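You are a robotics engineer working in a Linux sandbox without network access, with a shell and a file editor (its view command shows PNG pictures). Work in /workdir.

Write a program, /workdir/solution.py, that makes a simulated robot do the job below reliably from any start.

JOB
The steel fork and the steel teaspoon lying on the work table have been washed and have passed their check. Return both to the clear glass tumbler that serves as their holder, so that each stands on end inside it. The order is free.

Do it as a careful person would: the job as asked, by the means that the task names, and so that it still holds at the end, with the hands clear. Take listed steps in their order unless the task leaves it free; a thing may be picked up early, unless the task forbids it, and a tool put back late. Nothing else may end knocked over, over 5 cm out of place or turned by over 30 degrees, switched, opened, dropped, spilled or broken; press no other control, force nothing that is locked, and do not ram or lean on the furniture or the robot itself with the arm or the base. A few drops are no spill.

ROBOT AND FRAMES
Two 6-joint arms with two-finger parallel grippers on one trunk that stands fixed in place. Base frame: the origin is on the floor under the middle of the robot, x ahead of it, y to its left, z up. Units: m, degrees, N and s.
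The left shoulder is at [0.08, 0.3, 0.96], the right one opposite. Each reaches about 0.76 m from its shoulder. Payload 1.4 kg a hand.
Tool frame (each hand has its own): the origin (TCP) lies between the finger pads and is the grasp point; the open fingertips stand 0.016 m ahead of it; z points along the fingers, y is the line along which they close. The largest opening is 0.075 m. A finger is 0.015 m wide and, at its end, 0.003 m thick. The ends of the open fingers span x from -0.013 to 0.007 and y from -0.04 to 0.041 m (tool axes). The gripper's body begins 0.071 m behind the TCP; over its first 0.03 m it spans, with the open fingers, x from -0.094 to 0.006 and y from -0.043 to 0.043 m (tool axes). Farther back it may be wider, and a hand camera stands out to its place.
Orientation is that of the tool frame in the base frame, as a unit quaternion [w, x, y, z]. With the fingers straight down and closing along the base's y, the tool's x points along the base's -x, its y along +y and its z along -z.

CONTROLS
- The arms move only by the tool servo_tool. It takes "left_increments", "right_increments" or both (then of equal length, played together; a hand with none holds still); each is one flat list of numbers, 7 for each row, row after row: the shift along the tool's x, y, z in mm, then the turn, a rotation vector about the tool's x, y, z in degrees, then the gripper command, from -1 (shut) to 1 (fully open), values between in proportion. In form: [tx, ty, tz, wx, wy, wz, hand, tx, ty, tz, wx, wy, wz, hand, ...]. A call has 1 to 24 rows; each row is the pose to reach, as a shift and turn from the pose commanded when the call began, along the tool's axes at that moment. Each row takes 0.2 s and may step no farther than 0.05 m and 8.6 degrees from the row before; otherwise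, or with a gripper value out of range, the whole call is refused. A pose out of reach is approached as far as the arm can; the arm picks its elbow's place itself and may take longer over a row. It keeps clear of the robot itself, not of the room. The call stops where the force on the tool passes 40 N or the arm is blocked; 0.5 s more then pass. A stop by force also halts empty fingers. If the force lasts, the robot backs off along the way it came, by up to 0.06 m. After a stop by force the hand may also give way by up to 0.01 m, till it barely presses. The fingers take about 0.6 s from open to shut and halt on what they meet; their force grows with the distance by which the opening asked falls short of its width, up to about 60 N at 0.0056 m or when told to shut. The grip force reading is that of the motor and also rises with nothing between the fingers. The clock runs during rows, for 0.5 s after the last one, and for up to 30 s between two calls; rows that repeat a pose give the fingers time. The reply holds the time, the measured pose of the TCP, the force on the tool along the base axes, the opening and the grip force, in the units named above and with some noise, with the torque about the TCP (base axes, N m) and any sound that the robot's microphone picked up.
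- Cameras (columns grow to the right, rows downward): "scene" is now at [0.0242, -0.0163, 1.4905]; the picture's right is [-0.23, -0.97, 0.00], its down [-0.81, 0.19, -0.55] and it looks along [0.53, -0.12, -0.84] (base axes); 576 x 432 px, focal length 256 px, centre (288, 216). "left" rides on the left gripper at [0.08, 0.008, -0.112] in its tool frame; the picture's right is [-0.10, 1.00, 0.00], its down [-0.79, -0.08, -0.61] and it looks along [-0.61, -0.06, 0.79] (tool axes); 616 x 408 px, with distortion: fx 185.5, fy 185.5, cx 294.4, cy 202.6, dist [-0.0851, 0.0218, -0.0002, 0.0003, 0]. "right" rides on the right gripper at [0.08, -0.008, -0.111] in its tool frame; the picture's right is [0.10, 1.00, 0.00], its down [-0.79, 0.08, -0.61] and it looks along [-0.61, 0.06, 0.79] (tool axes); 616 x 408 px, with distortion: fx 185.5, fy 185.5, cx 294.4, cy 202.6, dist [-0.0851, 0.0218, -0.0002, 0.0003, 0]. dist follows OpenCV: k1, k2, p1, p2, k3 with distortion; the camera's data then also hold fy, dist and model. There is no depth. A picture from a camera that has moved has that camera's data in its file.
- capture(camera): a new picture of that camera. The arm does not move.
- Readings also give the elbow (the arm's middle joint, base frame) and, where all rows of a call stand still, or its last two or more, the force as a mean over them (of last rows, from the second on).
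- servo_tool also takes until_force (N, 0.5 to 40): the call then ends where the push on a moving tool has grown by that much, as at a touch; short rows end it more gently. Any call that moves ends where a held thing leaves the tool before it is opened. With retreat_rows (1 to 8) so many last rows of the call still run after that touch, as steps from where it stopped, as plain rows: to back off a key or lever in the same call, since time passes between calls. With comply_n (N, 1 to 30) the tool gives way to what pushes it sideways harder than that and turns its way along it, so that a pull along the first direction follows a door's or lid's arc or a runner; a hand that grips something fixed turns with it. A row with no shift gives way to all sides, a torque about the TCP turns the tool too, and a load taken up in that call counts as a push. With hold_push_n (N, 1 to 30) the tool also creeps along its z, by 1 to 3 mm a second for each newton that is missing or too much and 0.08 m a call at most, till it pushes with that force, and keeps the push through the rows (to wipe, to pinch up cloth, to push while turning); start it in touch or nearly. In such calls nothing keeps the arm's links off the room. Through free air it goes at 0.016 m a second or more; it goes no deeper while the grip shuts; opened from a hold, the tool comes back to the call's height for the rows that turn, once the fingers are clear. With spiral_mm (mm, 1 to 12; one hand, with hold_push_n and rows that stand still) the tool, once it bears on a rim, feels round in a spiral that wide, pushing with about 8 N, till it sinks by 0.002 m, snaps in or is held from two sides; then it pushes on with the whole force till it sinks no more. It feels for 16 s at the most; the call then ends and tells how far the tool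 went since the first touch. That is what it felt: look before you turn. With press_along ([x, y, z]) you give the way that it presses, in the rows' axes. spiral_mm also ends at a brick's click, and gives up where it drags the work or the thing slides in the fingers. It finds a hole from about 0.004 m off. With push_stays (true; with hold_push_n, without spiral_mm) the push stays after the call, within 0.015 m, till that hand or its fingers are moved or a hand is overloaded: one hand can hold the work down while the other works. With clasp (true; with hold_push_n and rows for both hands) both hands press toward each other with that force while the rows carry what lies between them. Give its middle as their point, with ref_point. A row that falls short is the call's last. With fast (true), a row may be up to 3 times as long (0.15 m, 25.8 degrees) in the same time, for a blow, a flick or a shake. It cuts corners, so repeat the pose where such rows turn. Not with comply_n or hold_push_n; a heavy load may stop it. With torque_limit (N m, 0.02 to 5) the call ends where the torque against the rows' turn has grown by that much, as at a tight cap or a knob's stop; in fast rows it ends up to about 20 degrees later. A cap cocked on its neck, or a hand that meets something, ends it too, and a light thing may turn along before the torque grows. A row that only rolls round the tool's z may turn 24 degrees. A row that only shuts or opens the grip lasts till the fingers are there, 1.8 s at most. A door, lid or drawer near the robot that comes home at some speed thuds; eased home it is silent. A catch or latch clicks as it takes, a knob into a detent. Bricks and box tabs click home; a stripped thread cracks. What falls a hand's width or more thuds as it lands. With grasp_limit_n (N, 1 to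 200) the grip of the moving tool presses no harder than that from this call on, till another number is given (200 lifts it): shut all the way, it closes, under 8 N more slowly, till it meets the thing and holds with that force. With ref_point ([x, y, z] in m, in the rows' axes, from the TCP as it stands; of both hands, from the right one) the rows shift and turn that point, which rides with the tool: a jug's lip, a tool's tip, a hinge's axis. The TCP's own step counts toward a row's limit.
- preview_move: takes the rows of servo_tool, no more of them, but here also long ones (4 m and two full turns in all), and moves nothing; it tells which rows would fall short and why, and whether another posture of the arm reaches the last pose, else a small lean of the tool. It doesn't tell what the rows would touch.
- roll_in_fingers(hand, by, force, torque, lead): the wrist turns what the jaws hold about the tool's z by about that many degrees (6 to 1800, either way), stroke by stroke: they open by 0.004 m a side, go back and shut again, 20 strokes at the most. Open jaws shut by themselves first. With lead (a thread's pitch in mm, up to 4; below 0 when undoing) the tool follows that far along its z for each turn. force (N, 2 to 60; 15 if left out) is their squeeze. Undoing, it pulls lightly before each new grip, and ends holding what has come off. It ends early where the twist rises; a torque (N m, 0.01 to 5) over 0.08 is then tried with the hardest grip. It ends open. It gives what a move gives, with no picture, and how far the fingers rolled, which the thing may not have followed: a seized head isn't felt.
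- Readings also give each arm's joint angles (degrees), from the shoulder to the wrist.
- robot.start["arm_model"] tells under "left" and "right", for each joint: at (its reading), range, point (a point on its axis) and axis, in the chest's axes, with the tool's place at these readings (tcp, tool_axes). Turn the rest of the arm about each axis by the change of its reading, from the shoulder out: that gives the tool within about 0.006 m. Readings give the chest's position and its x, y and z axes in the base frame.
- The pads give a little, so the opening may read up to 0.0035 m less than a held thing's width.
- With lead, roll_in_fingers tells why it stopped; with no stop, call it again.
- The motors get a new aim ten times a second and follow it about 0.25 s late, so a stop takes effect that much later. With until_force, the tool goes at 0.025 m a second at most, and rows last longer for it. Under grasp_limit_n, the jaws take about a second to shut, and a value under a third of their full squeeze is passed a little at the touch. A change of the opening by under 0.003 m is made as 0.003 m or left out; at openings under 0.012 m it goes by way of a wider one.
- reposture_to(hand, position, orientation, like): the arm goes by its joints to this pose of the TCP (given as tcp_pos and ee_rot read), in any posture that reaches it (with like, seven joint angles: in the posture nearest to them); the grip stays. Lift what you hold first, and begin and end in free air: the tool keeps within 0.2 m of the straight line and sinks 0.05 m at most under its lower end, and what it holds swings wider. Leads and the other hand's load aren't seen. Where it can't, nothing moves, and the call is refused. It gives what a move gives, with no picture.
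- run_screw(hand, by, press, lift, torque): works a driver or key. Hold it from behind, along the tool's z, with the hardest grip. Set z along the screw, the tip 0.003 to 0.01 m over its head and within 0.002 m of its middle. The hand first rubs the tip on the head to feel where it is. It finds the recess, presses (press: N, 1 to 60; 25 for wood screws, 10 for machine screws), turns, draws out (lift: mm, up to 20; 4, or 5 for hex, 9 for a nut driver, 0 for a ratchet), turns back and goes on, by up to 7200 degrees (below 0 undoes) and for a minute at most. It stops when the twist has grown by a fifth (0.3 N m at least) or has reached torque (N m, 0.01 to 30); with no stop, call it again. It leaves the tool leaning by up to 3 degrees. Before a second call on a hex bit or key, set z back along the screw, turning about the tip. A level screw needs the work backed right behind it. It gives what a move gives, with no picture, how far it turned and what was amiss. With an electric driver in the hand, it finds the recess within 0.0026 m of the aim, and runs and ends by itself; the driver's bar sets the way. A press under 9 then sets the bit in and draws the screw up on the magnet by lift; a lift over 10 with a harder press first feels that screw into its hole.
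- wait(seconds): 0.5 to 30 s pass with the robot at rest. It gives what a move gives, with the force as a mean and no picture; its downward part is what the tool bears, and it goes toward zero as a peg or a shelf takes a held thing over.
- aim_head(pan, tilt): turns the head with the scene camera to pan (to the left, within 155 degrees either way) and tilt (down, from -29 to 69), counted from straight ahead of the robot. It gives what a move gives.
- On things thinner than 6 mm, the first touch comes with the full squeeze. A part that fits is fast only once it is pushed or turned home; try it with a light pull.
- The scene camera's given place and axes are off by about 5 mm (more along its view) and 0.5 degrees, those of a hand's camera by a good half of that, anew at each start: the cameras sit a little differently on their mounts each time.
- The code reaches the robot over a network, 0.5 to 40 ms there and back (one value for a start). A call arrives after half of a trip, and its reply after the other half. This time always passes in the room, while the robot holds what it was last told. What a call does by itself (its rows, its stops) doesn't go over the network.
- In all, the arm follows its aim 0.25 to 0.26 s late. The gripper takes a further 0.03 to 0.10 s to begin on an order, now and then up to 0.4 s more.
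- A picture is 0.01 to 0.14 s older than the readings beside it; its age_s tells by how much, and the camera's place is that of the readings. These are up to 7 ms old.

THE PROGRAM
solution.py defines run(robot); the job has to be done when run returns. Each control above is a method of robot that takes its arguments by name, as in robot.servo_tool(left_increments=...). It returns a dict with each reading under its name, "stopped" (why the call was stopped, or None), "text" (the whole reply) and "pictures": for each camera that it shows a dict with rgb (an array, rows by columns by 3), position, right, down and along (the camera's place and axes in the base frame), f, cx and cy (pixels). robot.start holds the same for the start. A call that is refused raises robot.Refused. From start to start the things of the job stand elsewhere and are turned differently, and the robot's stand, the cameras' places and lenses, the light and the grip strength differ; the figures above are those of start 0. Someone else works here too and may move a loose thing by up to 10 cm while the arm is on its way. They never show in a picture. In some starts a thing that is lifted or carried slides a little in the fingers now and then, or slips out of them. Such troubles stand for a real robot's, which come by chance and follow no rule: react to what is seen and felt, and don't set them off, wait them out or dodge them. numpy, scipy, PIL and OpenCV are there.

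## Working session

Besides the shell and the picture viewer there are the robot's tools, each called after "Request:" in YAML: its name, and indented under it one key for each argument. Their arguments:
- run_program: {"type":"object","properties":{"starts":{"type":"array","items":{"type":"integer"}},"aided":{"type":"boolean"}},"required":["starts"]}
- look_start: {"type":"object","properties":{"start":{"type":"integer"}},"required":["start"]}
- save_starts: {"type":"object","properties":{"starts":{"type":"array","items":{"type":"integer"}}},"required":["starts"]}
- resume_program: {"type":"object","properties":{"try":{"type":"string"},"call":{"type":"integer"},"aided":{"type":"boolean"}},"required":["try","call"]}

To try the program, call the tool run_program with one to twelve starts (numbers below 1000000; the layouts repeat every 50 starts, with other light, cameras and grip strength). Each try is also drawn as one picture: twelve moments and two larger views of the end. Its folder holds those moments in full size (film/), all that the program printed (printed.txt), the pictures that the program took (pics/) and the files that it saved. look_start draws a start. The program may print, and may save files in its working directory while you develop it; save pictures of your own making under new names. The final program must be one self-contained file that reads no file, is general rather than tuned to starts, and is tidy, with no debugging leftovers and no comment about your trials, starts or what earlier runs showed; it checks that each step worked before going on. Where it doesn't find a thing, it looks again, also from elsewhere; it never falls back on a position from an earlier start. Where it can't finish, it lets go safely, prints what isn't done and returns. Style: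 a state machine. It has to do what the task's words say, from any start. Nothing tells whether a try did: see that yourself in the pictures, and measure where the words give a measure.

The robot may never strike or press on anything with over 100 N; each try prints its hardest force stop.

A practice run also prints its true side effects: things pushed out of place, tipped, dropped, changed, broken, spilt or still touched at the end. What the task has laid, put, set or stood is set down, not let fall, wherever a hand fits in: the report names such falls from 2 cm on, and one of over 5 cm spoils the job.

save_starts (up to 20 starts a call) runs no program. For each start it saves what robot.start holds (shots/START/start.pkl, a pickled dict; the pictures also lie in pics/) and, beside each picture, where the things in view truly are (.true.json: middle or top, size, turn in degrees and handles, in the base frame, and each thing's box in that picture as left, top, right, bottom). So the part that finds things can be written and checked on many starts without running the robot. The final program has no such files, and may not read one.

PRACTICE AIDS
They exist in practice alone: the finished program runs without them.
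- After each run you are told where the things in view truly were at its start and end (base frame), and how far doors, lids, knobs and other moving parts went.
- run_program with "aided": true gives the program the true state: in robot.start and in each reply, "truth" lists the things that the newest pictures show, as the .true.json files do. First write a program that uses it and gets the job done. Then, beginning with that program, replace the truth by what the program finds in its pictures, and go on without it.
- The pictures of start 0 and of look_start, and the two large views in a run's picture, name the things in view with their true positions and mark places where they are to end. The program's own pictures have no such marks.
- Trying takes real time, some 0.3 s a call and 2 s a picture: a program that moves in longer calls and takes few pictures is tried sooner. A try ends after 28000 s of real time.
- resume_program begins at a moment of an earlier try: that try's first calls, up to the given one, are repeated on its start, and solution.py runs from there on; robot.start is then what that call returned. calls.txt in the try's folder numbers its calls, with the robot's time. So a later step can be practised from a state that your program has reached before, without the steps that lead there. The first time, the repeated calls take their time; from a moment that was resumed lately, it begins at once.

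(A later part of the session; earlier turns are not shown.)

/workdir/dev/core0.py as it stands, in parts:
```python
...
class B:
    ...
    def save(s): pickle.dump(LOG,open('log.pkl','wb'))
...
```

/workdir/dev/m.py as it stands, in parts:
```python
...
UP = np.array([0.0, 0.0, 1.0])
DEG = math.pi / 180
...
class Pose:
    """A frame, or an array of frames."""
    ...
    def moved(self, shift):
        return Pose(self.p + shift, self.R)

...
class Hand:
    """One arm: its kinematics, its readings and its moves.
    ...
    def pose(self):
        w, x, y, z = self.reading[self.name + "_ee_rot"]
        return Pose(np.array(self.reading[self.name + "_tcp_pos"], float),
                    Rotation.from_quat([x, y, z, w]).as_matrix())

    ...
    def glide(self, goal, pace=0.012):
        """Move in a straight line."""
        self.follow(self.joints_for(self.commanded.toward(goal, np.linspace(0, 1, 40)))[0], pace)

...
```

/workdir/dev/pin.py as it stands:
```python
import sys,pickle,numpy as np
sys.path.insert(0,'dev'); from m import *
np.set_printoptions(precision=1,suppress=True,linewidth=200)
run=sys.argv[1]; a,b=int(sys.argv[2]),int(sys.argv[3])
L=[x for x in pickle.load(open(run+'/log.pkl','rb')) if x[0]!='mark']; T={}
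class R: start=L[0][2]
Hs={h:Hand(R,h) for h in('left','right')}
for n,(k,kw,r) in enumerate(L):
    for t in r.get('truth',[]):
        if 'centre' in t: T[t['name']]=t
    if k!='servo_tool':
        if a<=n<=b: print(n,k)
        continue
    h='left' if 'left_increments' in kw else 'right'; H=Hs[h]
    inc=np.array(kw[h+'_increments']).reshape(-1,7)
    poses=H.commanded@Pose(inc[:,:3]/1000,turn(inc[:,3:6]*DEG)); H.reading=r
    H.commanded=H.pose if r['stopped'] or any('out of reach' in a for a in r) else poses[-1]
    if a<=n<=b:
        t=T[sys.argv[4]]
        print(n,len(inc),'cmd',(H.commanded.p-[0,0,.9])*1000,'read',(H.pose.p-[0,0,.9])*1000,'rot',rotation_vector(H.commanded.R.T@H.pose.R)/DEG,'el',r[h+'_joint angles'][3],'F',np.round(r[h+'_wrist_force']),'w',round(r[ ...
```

Request:
run_program:
  starts: [440,436]
  aided: true

```text
start 440: the program ran to its end; ended at 221 s after 118 calls; force stops 0; side effects: none; picture: runs/058_start440/film.png
truly, at the start (base frame, m): fork middle [0.441, 0.306, 0.911], turned 3.0 degrees; tumbler top [0.646, 0.183, 0.912], turned -47.0 degrees; teaspoon middle [0.629, 0.044, 0.907], turned -79.0 degrees; utensil drawer middle [0.556, -0.4, 0.768], slid to 0.0 (shut 0.0, open 0.34)
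truly, at the end (base frame, m): fork middle [0.677, 0.196, 0.995], turned -173.0 degrees; teaspoon middle [0.668, 0.175, 0.972], turned -152.0 degrees; utensil drawer middle [0.556, -0.4, 0.768], slid to 0.0 (shut 0.0, open 0.34)
truly, parts that move: utensil drawer slides from 0 (shut) to 340 (open) mm: 0 at the start, 0 to 0 on the way, 0 at the end; cutlery drawer slides from 0 (shut) to 340 (open) mm: 0 at the start, 0 to 0 on the way, 0 at the end; wire clamp lever turns from 0 (shut) to 155 (open) degrees: -0 at the start, -0 to -0 on the way, -0 at the end; wooden jar lid turns from 0 (shut) to 125 (open) degrees: -0 at the start, -0 to -0 on the way, -0 at the end; wire clamp bow slides from 0 (shut) to 9 (open) mm: 1.5 at the start, 1.5 to 1.5 on the way, 1.5 at the end
Setback in step 'approach': the teaspoon is not where it was seen
The teaspoon stands in the glass.
The fork stands in the glass.

start 436: the program ran to its end; ended at 188 s after 92 calls; force stops 0; side effects: none; picture: runs/058_start436/film.png
truly, at the start (base frame, m): fork middle [0.535, 0.141, 0.911], turned 45.0 degrees; tumbler top [0.783, -0.016, 0.912], turned -98.0 degrees; teaspoon middle [0.588, -0.132, 0.907], turned -31.0 degrees; utensil drawer middle [0.606, -0.5, 0.768], slid to 0.0 (shut 0.0, open 0.34); cutlery drawer middle [0.606, 0.077, 0.768], slid to 0.0 (shut 0.0, open 0.34)
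truly, at the end (base frame, m): fork middle [0.809, -0.027, 0.991], turned 146.0 degrees; tumbler top [0.781, -0.013, 0.912], turned -97.0 degrees; teaspoon middle [0.775, -0.041, 0.978], turned 112.0 degrees
truly, parts that move: utensil drawer slides from 0 (shut) to 340 (open) mm: 0 at the start, 0 to 0 on the way, 0 at the end; cutlery drawer slides from 0 (shut) to 340 (open) mm: 0 at the start, 0 to 0 on the way, 0 at the end; wire clamp lever turns from 0 (shut) to 155 (open) degrees: -0 at the start, -0 to -0 on the way, -0 at the end; wooden jar lid turns from 0 (shut) to 125 (open) degrees: -0 at the start, -0 to -0 on the way, -0 at the end
The teaspoon stands in the glass.
The fork stands in the glass.
```

Request:
resume_program:
  try: "054_start440"
  call: 6
  aided: true

```text
start 440: the program ran to its end; ended at 434 s after 226 calls; force stops 0; side effects: none; picture: runs/059_start440/film.png
truly, at the start (base frame, m): fork middle [0.441, 0.306, 0.911], turned 3.0 degrees; tumbler top [0.646, 0.183, 0.912], turned -47.0 degrees; teaspoon middle [0.629, 0.044, 0.907], turned -79.0 degrees; utensil drawer middle [0.556, -0.4, 0.768], slid to 0.0 (shut 0.0, open 0.34)
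truly, at the end (base frame, m): fork middle [0.674, 0.192, 0.996], turned -177.0 degrees; teaspoon middle [0.669, 0.175, 0.972], turned -151.0 degrees; utensil drawer middle [0.556, -0.4, 0.768], slid to 0.0 (shut 0.0, open 0.34)
truly, parts that move: utensil drawer slides from 0 (shut) to 340 (open) mm: 0 at the start, 0 to 0 on the way, 0 at the end; cutlery drawer slides from 0 (shut) to 340 (open) mm: 0 at the start, 0 to 0 on the way, 0 at the end; wire clamp lever turns from 0 (shut) to 155 (open) degrees: -0 at the start, -0 to -0 on the way, -0 at the end; wooden jar lid turns from 0 (shut) to 125 (open) degrees: -0 at the start, -0 to -0 on the way, -0 at the end; wire clamp bow slides from 0 (shut) to 9 (open) mm: 1.5 at the start, 1.5 to 1.5 on the way, 1.5 at the end
Setback in step 'pinch': the teaspoon is not in the fingers
Setback in step 'pinch': the teaspoon is not in the fingers
Setback in step 'pinch': the teaspoon is not in the fingers
Setback in step 'pinch': the teaspoon is not in the fingers
The teaspoon stands in the glass.
The fork stands in the glass.
```

```bash
cd /workdir; d=$(ls -d runs/*_start440 | tail -1); echo $d; grep -v "find_lying\|find_rim\|look " $d/trace.txt | cut -c1-150 | head -36; python dev/pin.py $d 3 32 teaspoon | cut -c1-170
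```

```text
runs/059_start440
rise call 0 t 0   
survey call 0 t 0   
plan call 2 t 14   
      grasp left z [ 0.5   0.43 -0.75] x [-0.87  0.25 -0.43] st 0.078 awk 3.7 lay (array([0.46, 0.09, 0.9 ]), -90) 1.6s
approach call 2 t 14   
      find_near teaspoon 0.61 at [0.662 0.017 0.915] hd -74 err [-10  24   8] yaw -77.0 tilt 13 z [0.897, 0.918]
plan call 5 t 25   
      grasp left z [ 0.68  0.36 -0.64] x [-0.57 -0.3  -0.77] st 0.094 awk 4.2 lay (array([0.49, 0.06, 0.9 ]), -90) 4.3s
approach call 5 t 25   
      find_near teaspoon 0.53 at [0.669 0.006 0.904] hd -73 err [-3 13 -3] yaw -77.0 tilt 13 z [0.897, 0.918]
      find_near teaspoon/down 0.55 at [0.669 0.017 0.905] hd -62 err [-3 24 -2] yaw -77.0 tilt 13 z [0.897, 0.918]
      find_near teaspoon/edge 0.51 at [0.655 0.021 0.909] hd -77 err [-17  28   2] yaw -77.0 tilt 13 z [0.897, 0.918]
      find_near teaspoon/edge 0.39 at [0.656 0.026 0.916] hd -63 err [-16  33   9] yaw -77.0 tilt 13 z [0.897, 0.918]
pinch call 7 t 33   
  SETBACK Setback('the teaspoon is not in the fingers')
recover call 16 t 49 gap 0.0  
survey call 17 t 51   
plan call 21 t 60   
      grasp left z [ 0.62  0.46 -0.63] x [-0.63 -0.18 -0.75] st 0.094 awk 4.5 lay (array([0.49, 0.06, 0.9 ]), -90) 4.3s
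approach call 21 t 60   
      find_near teaspoon 0.69 at [ 0.67  -0.002  0.901] hd -73 err [-2  5 -6] yaw -77.0 tilt 13 z [0.897, 0.918]
pinch call 24 t 74   
  SETBACK Setback('the teaspoon is not in the fingers')
recover call 34 t 89 gap 0.0  
survey call 35 t 91   
plan call 39 t 100   
      grasp left z [ 0.62  0.46 -0.63] x [-0.63 -0.18 -0.75] st 0.094 awk 4.5 lay (array([0.49, 0.06, 0.9 ]), -90) 4.7s
approach call 39 t 100   
      find_near teaspoon 0.62 at [ 0.674 -0.005  0.901] hd -75 err [ 2  2 -6] yaw -77.0 tilt 13 z [0.897, 0.918]
pinch call 42 t 114   
  SETBACK Setback('the teaspoon is not in the fingers')
recover call 56 t 131 gap 0.0  
survey call 57 t 133   
plan call 61 t 142   
      grasp left z [ 0.62  0.46 -0.63] x [-0.63 -0.18 -0.75] st 0.094 awk 4.5 lay (array([0.49, 0.06, 0.9 ]), -90) 5.1s
approach call 61 t 142   
3 17 cmd [435.2 337.  205.8] read [432.6 338.1 205.9] rot [-0.2  0.3 -0.7] el 97.1 F [-3.  0. -4.] w 30.3 [0.629, 0.044] 0
4 17 cmd [624.8  54.9  47. ] read [627.2  57.6  55.6] rot [-0.7  0.1 -0.2] el 48.4 F [-14.   6.  -3.] w 30.3 [0.672, -0.007] 13
5 capture
6 10 cmd [646.8  49.4  47.6] read [647.7  49.3  55.9] rot [-0.5 -0.1  0.8] el 32.6 F [-3.  1. -0.] w 30.3 [0.672, -0.007] 13
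7 capture
8 7 cmd [646.4  45.7  39.4] read [648.9  47.2  33.7] rot [0.1 0.5 0.3] el 44.9 F [-4.  2. -2.] w 30.3 [0.672, -0.007] 13
9 3 cmd [644.8  44.1  53.3] read [647.2  45.2  44.4] rot [-0.1  0.6  0.4] el 42.0 F [-4.  2. -2.] w 30.3 [0.672, -0.007] 13
10 8 cmd [647.3  45.6  19.6] read [649.1  45.8  24.1] rot [-0.2 -0.2  0.4] el 49.0 F [ 4. -0.  1.] w 30.3 [0.672, -0.007] 13
11 2 cmd [647.3  45.6  15.6] read [649.3  45.5  20.6] rot [-0.2 -0.3  0.4] el 50.0 F [ 5. -3.  2.] w 30.3 [0.672, -0.007] 13
12 2 cmd [647.3  45.6  11.6] read [649.7  45.4  18.6] rot [-0.2 -0.4  0.4] el 50.6 F [ 3. -1.  2.] w 30.3 [0.672, -0.007] 13
13 2 cmd [647.3  45.6   7.6] read [650.1  45.3  16.9] rot [-0.3 -0.6  0.5] el 51.1 F [ 2. -0.  2.] w 30.3 [0.672, -0.007] 13
14 2 cmd [647.3  45.6  14.4] read [649.6  45.3  16.7] rot [-0.2 -0.3  0.4] el 50.9 F [-4.  3. -2.] w 30.3 [0.672, -0.007] 13
15 5 cmd [647.3  45.6  14.4] read [650.2  45.9  18.9] rot [-0.4 -0.4  0.4] el 50.4 F [-3.  2. -0.] w 0.0 [0.672, -0.007] 13
16 7 cmd [647.3  45.6  47.6] read [649.6  45.5  46.2] rot [-0.2 -0.1  0.4] el 42.3 F [-11.   3.  -3.] w 0.0 [0.672, -0.007] 13
17 4 cmd [647.3  45.6  47.6] read [649.6  45.5  46.9] rot [-0.2 -0.1  0.4] el 42.3 F [-0.  1. -0.] w 24.0 [0.672, -0.007] 13
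18 19 cmd [533.4 327.3 345.8] read [534.7 325.7 347. ] rot [ 0.3 -0.2  0.2] el 91.8 F [ 2. -1.  2.] w 24.0 [0.672, -0.007] 13
19 19 cmd [243.8 519.  179.6] read [245.3 517.9 180.1] rot [ 0.6 -0.6 -0.4] el 110.5 F [-1. -2. -5.] w 24.0 [0.672, -0.007] 13
20 aim_head
21 capture
22 17 cmd [544.3 327.8 209.7] read [541.3 328.3 211.4] rot [-0.3  0.2 -0.4] el 86.4 F [-5.  0. -3.] w 29.9 [0.672, -0.007] 13
23 17 cmd [655.2  25.6  47.4] read [658.8  27.4  64.1] rot [-1.2 -1.4  0.2] el 31.2 F [ 3. -0.  2.] w 29.9 [0.672, -0.007] 13
24 capture
25 8 cmd [649.7  27.1  32.4] read [652.2  28.8  27.7] rot [0.3 0.3 0.4] el 42.7 F [ 8. -2.  2.] w 29.9 [0.672, -0.007] 13
26 5 cmd [650.9  27.2  52.1] read [653.8  28.7  47.5] rot [0.  0.1 0.3] el 36.4 F [-0.  1. -2.] w 29.9 [0.672, -0.007] 13
27 8 cmd [653.4  28.9  21.5] read [655.2  29.2  25.5] rot [-0.3 -0.3  0.3] el 43.9 F [-5.  2. -1.] w 29.9 [0.672, -0.007] 13
28 2 cmd [653.4  28.9  17.5] read [655.8  28.9  23.9] rot [-0.3 -0.4  0.4] el 44.6 F [ 2. -1.  2.] w 29.9 [0.672, -0.007] 13
29 2 cmd [653.4  28.9  13.5] read [655.1  29.1  18.8] rot [-0.3 -0.4  0.3] el 46.1 F [ 5. -1.  1.] w 29.9 [0.672, -0.007] 13
30 2 cmd [653.4  28.9   9.5] read [655.3  29.2  16.4] rot [-0.3 -0.4  0.4] el 46.8 F [ 4. -2.  2.] w 29.9 [0.672, -0.007] 13
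31 2 cmd [653.4  28.9   5.5] read [655.8  29.2  14.7] rot [-0.3 -0.6  0.3] el 47.4 F [ 2. -0.  2.] w 29.9 [0.672, -0.007] 13
32 2 cmd [653.4  28.9  12.2] read [655.1  29.2  14.2] rot [-0.3 -0.3  0.3] el 47.1 F [-5.  2. -2.] w 29.9 [0.672, -0.007] 13
```

```bash
cd /workdir; grep "grasp \|SETBACK\|^lay\|^sight\|^pinch" runs/059_start440/trace.txt | cut -c1-110 | sed -n 10,22p; cat dev/m.py > solution.py; cat >> solution.py <<'E'


def run(robot):
    from PIL import Image
    h = Hand(robot, "left"); h.opening = 0.03
    h.commanded = Pose(np.array([0.6553 - 0.002, 0.0289, 0.9055]), h.pose.R)
    Image.fromarray(robot.capture(camera="left")["pictures"]["left"]["rgb"]).save("a.png")
    for i in range(7):
        h.glide(h.commanded.moved(-0.004 * UP))
        print(round(h.commanded.p[2] * 1000 - 900, 1), (h.pose.p * 1000).round(1), round(-math.asin(h.pose.R[2, 2]) / DEG, 1), h.reading["left_wrist_force"], h.reading["left_ft_torque"])
    Image.fromarray(robot.capture(camera="left")["pictures"]["left"]["rgb"]).save("b.png")
E
cat runs/059_start440/calls.txt | sed -n 34,40p
```

```text
  SETBACK Setback('the teaspoon is not in the fingers')
      grasp left z [ 0.62  0.46 -0.63] x [-0.63 -0.18 -0.75] st 0.094 awk 4.5 lay (array([0.49, 0.06, 0.9 ]), 
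pinch call 64 t 156   
  SETBACK Setback('the teaspoon is not in the fingers')
      grasp left z [ 0.57  0.55 -0.6 ] x [-0.69 -0.07 -0.72] st 0.078 awk 5.4 lay (array([0.49, 0.06, 0.9 ]), 
pinch call 86 t 199   
lay call 98 t 214 gap 1.9  
      grasp left z [ 0.34  0.   -0.94] x [-0.94  0.   -0.34] st 0.078 awk 0.5 lay (array([0.46, 0.09, 0.9 ]), 
pinch call 113 t 245   
lay call 123 t 259 gap 5.4  
      grasp left z [ 0.1   0.   -0.99] x [0.99 0.   0.1 ] st 0.094 awk 0.0 lay None 0.0s
pinch call 138 t 287   
sight call 149 t 301 gap 6.5  
34 81.7 s servo_tool
35 82.6 s servo_tool
36 83.6 s servo_tool
37 84.5 s servo_tool
38 85.4 s servo_tool
39 87.0 s servo_tool
40 89.3 s servo_tool
```

```bash
cd /workdir && ls && ls dev src runs | tail -120 && wc -l src/* && tail -50 solution.py
```

```text
dev
pics
runs
shots
solution.py
src
start0
026_start211
027_start203
027_start204
027_start208
027_start209
028_start208
029_start208
030_start208
031_start212
031_start213
031_start214
031_start215
031_start216
031_start217
031_start218
031_start219
031_start220
031_start221
031_start222
031_start223
032_start214
033_start214
034_start214
035_start214
036_start214
037_start214
038_start214
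039_start224
039_start225
039_start226
039_start227
039_start228
039_start229
039_start230
039_start231
039_start232
039_start233
039_start234
039_start235
040_start230
040_start232
040_start236
040_start237
040_start238
040_start239
040_start240
040_start241
040_start242
040_start243
040_start244
040_start245
041_start236
042_start240
043_start236
043_start240
043_start246
043_start247
043_start248
043_start278
043_start286
043_start290
043_start340
043_start390
044_start412
044_start413
044_start414
044_start415
044_start416
044_start417
044_start418
044_start419
044_start420
044_start421
044_start422
044_start423
045_start418
046_start418
047_start418
048_start418
049_start418
050_start424
050_start425
050_start426
050_start427
050_start428
050_start429
050_start430
050_start431
050_start432
050_start433
050_start434
050_start435
051_start433
052_start433
053_start433
054_start436
054_start437
054_start438
054_start439
054_start440
054_start441
054_start442
054_start443
054_start444
054_start445
054_start446
054_start447
055_start436
056_start436
057_start436
058_start436
058_start440
059_start440

src:
10_head.py
20_vision.py
30_arm.py
40_plan.py
50_job.py
  180 src/10_head.py
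  286 src/20_vision.py
  191 src/30_arm.py
  303 src/40_plan.py
  395 src/50_job.py
 1355 total
        self.back_out()
        return self.survey

    def recover(self):
        """Bring the hand back into free air, and what it still holds back onto the table."""
        if self.grasp is None:
            return self.rise
        if self.hand.gap < EMPTY_GAP:
            self.hold = None
        if self.hold is None and self.hand.opening < RELEASE_OPENING:
            self.hand.set_opening(RELEASE_OPENING)
        if self.hold and not self.way_out:      # the piece may hang lower than the rim
            self.way_out = [self.hand.raised(self.hand.commanded, up=0.05, back=0.015)]
        self.back_out()
        if self.hold:
            self.put_down(self.picked_from)
        return self.survey

    def give_up(self):
        self.recover()
        return self.finish

    def finish(self):
        for hand in self.hands:
            self.park(hand)
        return self.report

    def report(self):
        for shape in PIECES:
            if shape in self.standing:
                print(f"The {shape.name} stands in the glass.")
            elif shape in self.in_glass:
                print(f"Not confirmed: the {shape.name} was put in the glass but is not seen.")
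            else:
                print(f"Not done: the {shape.name} is not in the glass.")


def run(robot):
    Job(robot).run()


def run(robot):
    from PIL import Image
    h = Hand(robot, "left"); h.opening = 0.03
    h.commanded = Pose(np.array([0.6553 - 0.002, 0.0289, 0.9055]), h.pose.R)
    Image.fromarray(robot.capture(camera="left")["pictures"]["left"]["rgb"]).save("a.png")
    for i in range(7):
        h.glide(h.commanded.moved(-0.004 * UP))
        print(round(h.commanded.p[2] * 1000 - 900, 1), (h.pose.p * 1000).round(1), round(-math.asin(h.pose.R[2, 2]) / DEG, 1), h.reading["left_wrist_force"], h.reading["left_ft_torque"])
    Image.fromarray(robot.capture(camera="left")["pictures"]["left"]["rgb"]).save("b.png")
```

```bash
cd /workdir && cat src/10_head.py src/30_arm.py
```

```text
"""Stand the fork and the teaspoon, heads down, in the glass tumbler.

The head camera surveys the table.  A hand then finds a piece with its own camera, pinches the
handle, turns it upright, takes its bearings on the rim and lowers the piece into the glass.
A piece that lies so that no hand can do this in one go is first laid down in a better place.
Lengths are in metres and angles in radians; a place is the frame of a piece on the table.
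"""
import itertools
import math
from dataclasses import dataclass, replace

import cv2
import numpy as np
from scipy.spatial.transform import Rotation

UP = np.array([0.0, 0.0, 1.0])
DEG = math.pi / 180

TABLE_Z = 0.9
TABLE_THICKNESS = 0.03
GLASS_FLOOR_Z = TABLE_Z + 0.012
RIM_Z = TABLE_Z + 0.092
RIM_RADIUS = 0.0385
BORE_RADIUS = 0.035


@dataclass(frozen=True)
class Shape:
    """A piece of cutlery as it lies; each station is a distance from the tip of its head."""
    name: str
    stations_mm: tuple
    widths_mm: tuple
    heights_mm: tuple
    carry_at: float     # station for carrying it level: near its balance, well off the table
    stand_at: float     # station for standing it up: keeps the fingers above the rim
    bends_mm: tuple = ()    # of its spine to the left, if it lies on an edge

    @property
    def length(self):
        return self.stations_mm[-1] / 1000

    def width(self, station):
        return np.interp(station * 1000, self.stations_mm, self.widths_mm) / 1000

    def height(self, station):
        return np.interp(station * 1000, self.stations_mm, self.heights_mm) / 1000

    def points(self, station, across=0.0):
        """Points in its own frame: origin on the table under its middle, x to the head."""
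        station, across = np.broadcast_arrays(station, across)
        if self.bends_mm:
            across = across + np.interp(station * 1000, self.stations_mm, self.bends_mm) / 1000
        return np.stack([self.length / 2 - station, across, self.height(station)], -1)

    def spine(self, count):
        return self.points(np.linspace(0, self.length, count))

    def outline(self, count=21):
        """Left edge, spine and right edge at evenly spaced stations: (count, 3, 3)."""
        station = np.linspace(0, self.length, count)[:, None]
        return self.points(station, self.width(station) / 2 * [1, 0, -1])

    def turned_over(self):
        """Its shapes when it lies face down, on its left edge and on its right edge."""
        widths, heights = np.array(self.widths_mm), np.array(self.heights_mm)
        share = np.array(self.stations_mm) / self.stations_mm[-1]
        arch = heights[0] + share * (heights[-1] - heights[0]) - heights
        yield replace(self, heights_mm=tuple(arch - arch.min() + 1))
        for side in (1, -1):
            yield replace(self, widths_mm=tuple(1.5 + widths / 4),
                          heights_mm=tuple((widths.max() * (1 - share) + widths[-1] * share) / 2),
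                          bends_mm=tuple(side * (heights - 1000 * self.height(self.stand_at))))


SPOON = Shape("teaspoon",
              (0, 5, 12, 25, 35, 45, 51, 60, 90, 107, 120, 133, 140),
              (6, 16, 24, 29, 26, 13, 5, 4.5, 6.5, 7.5, 8, 8.5, 6),
              (10, 10, 10, 10, 11, 12, 12.5, 11.5, 6.3, 3.2, 1.6, 2, 3),
              carry_at=0.078, stand_at=0.094)
FORK = Shape("fork",
             (0, 15, 33, 45, 52, 60, 70, 80, 100, 120, 140, 170, 195),
             (22, 22, 23, 24, 25, 22, 13, 6, 6.5, 8, 9, 11, 9),
             (21, 9.5, 1.5, 3.5, 5.5, 8.3, 11.6, 12, 9.7, 7.3, 4.3, 1.7, 2.5),
             carry_at=0.102, stand_at=0.126)
PIECES = (SPOON, FORK)      # the short one first, so that no tall handle is in the hand's way


class Setback(Exception):
    """A step did not work out as planned."""


# ---------------------------------------------------------------- geometry

def unit(v):
    v = np.asarray(v, float)
    return v / np.linalg.norm(v, axis=-1, keepdims=True)


def turn(vector):
    """Rotation matrices from rotation vectors, for any leading shape."""
    vector = np.asarray(vector, float)
    return Rotation.from_rotvec(vector.reshape(-1, 3)).as_matrix().reshape(vector.shape + (3,))


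def turn_about(axis, angle):
    return turn(np.asarray(angle, float)[..., None] * np.eye(3)["xyz".index(axis)])


def rotation_vector(matrix):
    return Rotation.from_matrix(matrix).as_rotvec()


def level(azimuth):
    """The horizontal unit vector of this azimuth."""
    azimuth = np.asarray(azimuth, float)
    return np.stack([np.cos(azimuth), np.sin(azimuth), 0 * azimuth], -1)


def azimuth_of(v):
    return np.arctan2(v[..., 1], v[..., 0])


def flat_distance(a, b):
    return np.hypot(a[..., 0] - b[..., 0], a[..., 1] - b[..., 1])


def grid(*axes):
    """All combinations of the values, as one flat array for each axis."""
    return [a.ravel() for a in np.meshgrid(*axes, indexing="ij")]


def spread(half_range, step):
    count = round(half_range / step)
    return np.arange(-count, count + 1) * step


@dataclass
class Pose:
    """A frame, or an array of frames."""
    p: np.ndarray
    R: np.ndarray

    def __getitem__(self, index):
        return Pose(self.p[index], self.R[index])

    def __matmul__(self, other):
        return Pose(self.p + (self.R @ other.p[..., None])[..., 0], self.R @ other.R)

    def inverse(self):
        back = np.swapaxes(self.R, -1, -2)
        return Pose(-(back @ self.p[..., None])[..., 0], back)

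    def place(self, points):
        """Points (n, 3) of this frame in the outer frame: (..., n, 3)."""
        return self.p[..., None, :] + points @ np.swapaxes(self.R, -1, -2)

    def moved(self, shift):
        return Pose(self.p + shift, self.R)

    def toward(self, other, share):
        """The poses at these shares of the straight way to another."""
        share, twist = np.asarray(share)[..., None], rotation_vector(self.R.T @ other.R)
        return Pose(self.p + share * (other.p - self.p), self.R @ turn(share * twist))


IDENTITY = Pose(np.zeros(3), np.eye(3))


def lying(x, y, heading):
    """The frame of a piece that lies on the table."""
    x, y, heading = np.broadcast_arrays(x, y, heading)
    return Pose(np.stack([x, y, np.full(x.shape, TABLE_Z)], -1), turn_about("z", heading))


def aimed(azimuth, pitch, roll=0.0):
    """Tool axes that point along an azimuth, pitched down, with the hand's camera below."""
    return (turn_about("z", azimuth) @ turn_about("y", math.pi / 2 + np.asarray(pitch))
            @ turn_about("z", roll))


# ---------------------------------------------------------------- arms

SHOULDER_OFFSET, UPPER_ARM, FOREARM, WRIST_LINK = 0.02, 0.264, 0.2523, 0.074
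FOREARM_BEND = math.atan2(0.06, 0.245)
LEAST_FOLD = 7 * DEG        # a straighter elbow may snap through and lock on the wrong side
EASY_FOLD = 18 * DEG        # nearer to straight, friction in the joints reads as a great force
FULL_SPAN = math.hypot(UPPER_ARM + FOREARM * math.cos(LEAST_FOLD), FOREARM * math.sin(LEAST_FOLD))
TCP_FROM_WRIST = np.array([0.044, 0.0, 0.166])
WRIST_PIVOT = np.array([-0.044, 0.0, -0.22])     # about here the loaded wrist gives way
JOINT_LOW = np.array([-140, -86, 15, -86.5, -84, -116]) * DEG
JOINT_HIGH = np.array([140, 116, 170, 86.5, 84, 116]) * DEG
MAX_ROWS = 24
FULL_OPENING = 0.075
FINGER_REACH = 0.016
FINGER_HALF_WIDTH = 0.007
CAMERA_IN_TOOL = np.array([0.08, 0.0, -0.112])

# Spheres (x, y, z, radius) in the tool frame that cover the hand, from the fingertips back.
HAND_SPHERES = np.array(
    [(x, side * y, z, radius) for x, y, z, radius in
     [(0.0, 0.015, 0.009, 0.007), (-0.003, 0.022, -0.02, 0.01), (-0.035, 0.02, -0.025, 0.012),
      (-0.005, 0.04, -0.05, 0.013), (-0.08, 0.035, -0.068, 0.014)] for side in (1, -1)]
    + [(-0.044, 0, -0.07, 0.04), (-0.044, 0, -0.12, 0.042), (-0.044, 0, -0.175, 0.05),
       (-0.044, 0, -0.24, 0.05), (0.04, 0, -0.117, 0.01), (0.085, 0, -0.118, 0.018)])
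FINGERTIPS = 2
# Corners of a finger in the tool frame, with y counted outward from its pad.
FINGER_CORNERS = [(x, y, z) for x, thickness, z in
                  [(0.007, 0.003, 0.016), (-0.007, 0.003, 0.016), (0.006, 0.03, -0.05),
                   (-0.06, 0.03, -0.05), (0.006, 0.03, -0.07), (-0.06, 0.03, -0.07)]
                  for y in (0, thickness)]
PALM_CORNERS = list(itertools.product((0.008, -0.09), (-0.06, 0.06), (-0.066, -0.15)))


class Hand:
    """One arm: its kinematics, its readings and its moves.

    Joints are counted alike for both arms: yaw, shoulder, elbow, wrist pitch, swing, roll.
    """

    def __init__(self, robot, name):
        self.robot = robot
        self.name = name
        self.side = 1 if name == "left" else -1
        self.base = np.array([0.06, 0.3 * self.side, 0.96])
        self.parked = np.array([50 * self.side, -25, 110, 50, 0, 0]) * DEG
        self.reading = robot.start
        self.commanded = self.pose
        self.opening = FULL_OPENING

    @property
    def pose(self):
        w, x, y, z = self.reading[self.name + "_ee_rot"]
        return Pose(np.array(self.reading[self.name + "_tcp_pos"], float),
                    Rotation.from_quat([x, y, z, w]).as_matrix())

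    @property
    def gap(self):
        return self.reading[self.name + "_width"]

    @property
    def lag(self):
        """How far the hand is above where it is told to be."""
        return self.pose.p[2] - self.commanded.p[2]

    def forward(self, joints):
        yaw, shoulder, elbow, pitch, swing, roll = np.moveaxis(joints, -1, 0)

        def link(angle):
            return np.sin(angle)[..., None] * level(yaw) + np.cos(angle)[..., None] * UP

        total = shoulder + elbow + pitch
        wrist = (self.base + SHOULDER_OFFSET * level(yaw) + UPPER_ARM * link(shoulder)
                 + FOREARM * link(shoulder + elbow - FOREARM_BEND) + WRIST_LINK * link(total))
        axes = (turn_about("z", yaw) @ turn_about("y", total) @ turn_about("x", -swing)
                @ turn_about("z", roll))
        return Pose(wrist + axes @ TCP_FROM_WRIST, axes)

    def joints_for(self, pose):
        """The elbow-up joints for poses, and how far each pose is inside the arm's limits."""
        wrist = pose.p - pose.R @ TCP_FROM_WRIST - self.base
        yaw = azimuth_of(wrist)
        out, x, z = level(yaw), pose.R[..., 0], pose.R[..., 2]
        swing = np.arcsin(np.clip(np.cross(out, z)[..., 2], -1, 1))
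        total = np.arctan2((z * out).sum(-1), z[..., 2])
        ahead = (wrist * out).sum(-1) - SHOULDER_OFFSET - WRIST_LINK * np.sin(total)
        above = wrist[..., 2] - WRIST_LINK * np.cos(total)
        span = np.hypot(ahead, above)
        fold = np.arccos(np.clip((span ** 2 - UPPER_ARM ** 2 - FOREARM ** 2)
                                 / (2 * UPPER_ARM * FOREARM), -1, math.cos(LEAST_FOLD)))
        shoulder = np.arctan2(ahead, above) - np.arctan2(FOREARM * np.sin(fold),
                                                         UPPER_ARM + FOREARM * np.cos(fold))
        elbow = fold + FOREARM_BEND
        pitch = (total - shoulder - elbow + math.pi) % math.tau - math.pi
        unrolled = np.cos(total)[..., None] * out - np.sin(total)[..., None] * UP
        roll = np.arctan2((x * np.cross(z, unrolled)).sum(-1), (x * unrolled).sum(-1))
        joints = np.stack([yaw, shoulder, elbow, pitch, swing, roll], -1)
        to_stops = np.minimum(joints - JOINT_LOW, JOINT_HIGH - joints).min(-1)
        return joints, np.minimum(FULL_SPAN - span, 0.12 * to_stops)

    def spare_reach(self, pose):
        return self.joints_for(pose)[1]

    def seeming(self, place, felt_height):
        """A place as the readings have it, if the hand meets the table too high as it droops."""
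        lever = -self.pose.R @ WRIST_PIVOT * [1, 1, 0]
        droop = turn(np.cross(lever, UP) * felt_height / (lever @ lever + 0.06 ** 2))
        return Pose(place.p + felt_height * UP, droop @ place.R)

    def raised(self, pose, up, back=0.0):
        """A pose higher up and nearer to the shoulder: near enough to keep the elbow well bent."""
        outward = level(azimuth_of(pose.p - self.base))
        shifts = up * UP - (back + np.arange(0, 0.08, 0.001))[:, None] * outward
        bent = self.joints_for(pose.moved(shifts))[0][:, 2] > FOREARM_BEND + EASY_FOLD
        return pose.moved(shifts[np.argmax(bent)])

    def play(self, poses, **options):
        """Command the poses in one call, one a row."""
        rows, grip = [], 2 * self.opening / FULL_OPENING - 1
        for pose in poses:
            step = self.commanded.inverse() @ pose
            rows += [*(1000 * step.p), *(rotation_vector(step.R) / DEG), grip]
        self.reading = self.robot.servo_tool(
            **{self.name + "_increments": [float(v) for v in rows]}, **options)
        self.commanded, stopped = poses[-1], self.reading["stopped"]
        if stopped or any("out of reach" in key for key in self.reading):
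            self.stay()
        if stopped:
            raise Setback(f"the {self.name} hand was stopped: {stopped}")

    def stay(self):
        """Command the present pose outright, so that the next rows count from a known one."""
        self.commanded = self.pose
        x, y, z, w = Rotation.from_matrix(self.commanded.R).as_quat().tolist()
        self.reading = self.robot.reposture_to(
            hand=self.name, position=self.commanded.p.tolist(), orientation=[w, x, y, z],
            like=self.reading[self.name + "_joint angles"])

    def follow(self, joint_path, pace):
        """Move along a finely sampled path of joints by `pace` a row, gently at each call's ends.

        Turns count as lengths too: a nearly stretched arm swings if its joints are hurried.
        """
        path = self.forward(joint_path)
        twists = rotation_vector(np.swapaxes(path.R[:-1], 1, 2) @ path.R[1:])
        lengths = np.maximum.reduce([np.linalg.norm(np.diff(path.p, axis=0), axis=1),
                                     0.28 * np.linalg.norm(twists, axis=1),
                                     0.4 * np.abs(np.diff(joint_path[:, 1:3], axis=0)).max(1)])
        way = np.r_[0, np.cumsum(lengths + 1e-9)]
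        ramp = max(2, round(pace / 0.007))
        calls = math.ceil(way[-1] / pace / (MAX_ROWS + 1 - ramp))
        row = np.arange(math.ceil(way[-1] / calls / pace + ramp - 1.4))
        speeds = np.tile(np.minimum(ramp, 1 + np.minimum(row, row[::-1])), calls)
        marks = np.cumsum(speeds) / speeds.sum() * way[-1]
        joints = np.stack([np.interp(marks, way, column) for column in joint_path.T], -1)
        for part in np.split(joints, calls):
            self.play([self.forward(angles) for angles in part])

    def glide(self, goal, pace=0.012):
        """Move in a straight line."""
        self.follow(self.joints_for(self.commanded.toward(goal, np.linspace(0, 1, 40)))[0], pace)

    def steer(self, goal, pace=0.012):
        """Glide to a pose, aiming off by as much as the soft joints now miss their aim."""
        miss = np.clip(self.commanded.p - self.pose.p, [-0.025, -0.025, -0.015], 0.025)
        aims = [goal.moved(miss * share) for share in (1, [0.5, 0.5, 1], [0, 0, 1], 0.5)]
        self.glide(next((aim for aim in aims if self.spare_reach(aim) > 0.001), goal), pace)

    def settle(self, goal):
        """Bring the reading close to a pose."""
        for _ in range(3):
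            self.steer(goal)
            if np.linalg.norm(goal.p - self.pose.p) < 0.004:
                break

    def touch_down(self, pose, push):
        """Sink on a pose and past it till the table holds the hand `push` above its aim."""
        self.glide(pose.moved(0.004 * UP), pace=0.008)
        stalled = 0.0
        for _ in range(9):
            before = self.pose.p[2]
            self.glide(self.commanded.moved(-0.004 * UP))
            sunk = before - self.pose.p[2]
            stalled = stalled + 0.004 - sunk if sunk < 0.003 else 0.0
            if stalled > 0.003 and self.lag > push:
                return
        raise Setback(f"the {self.name} hand did not feel the table")

    def set_opening(self, opening, rows=4, sink=0.0, **options):
        self.opening = opening
        self.play([self.commanded.moved(-sink * min(1, row / 2) * UP)
                   for row in range(1, rows + 1)], **options)
```

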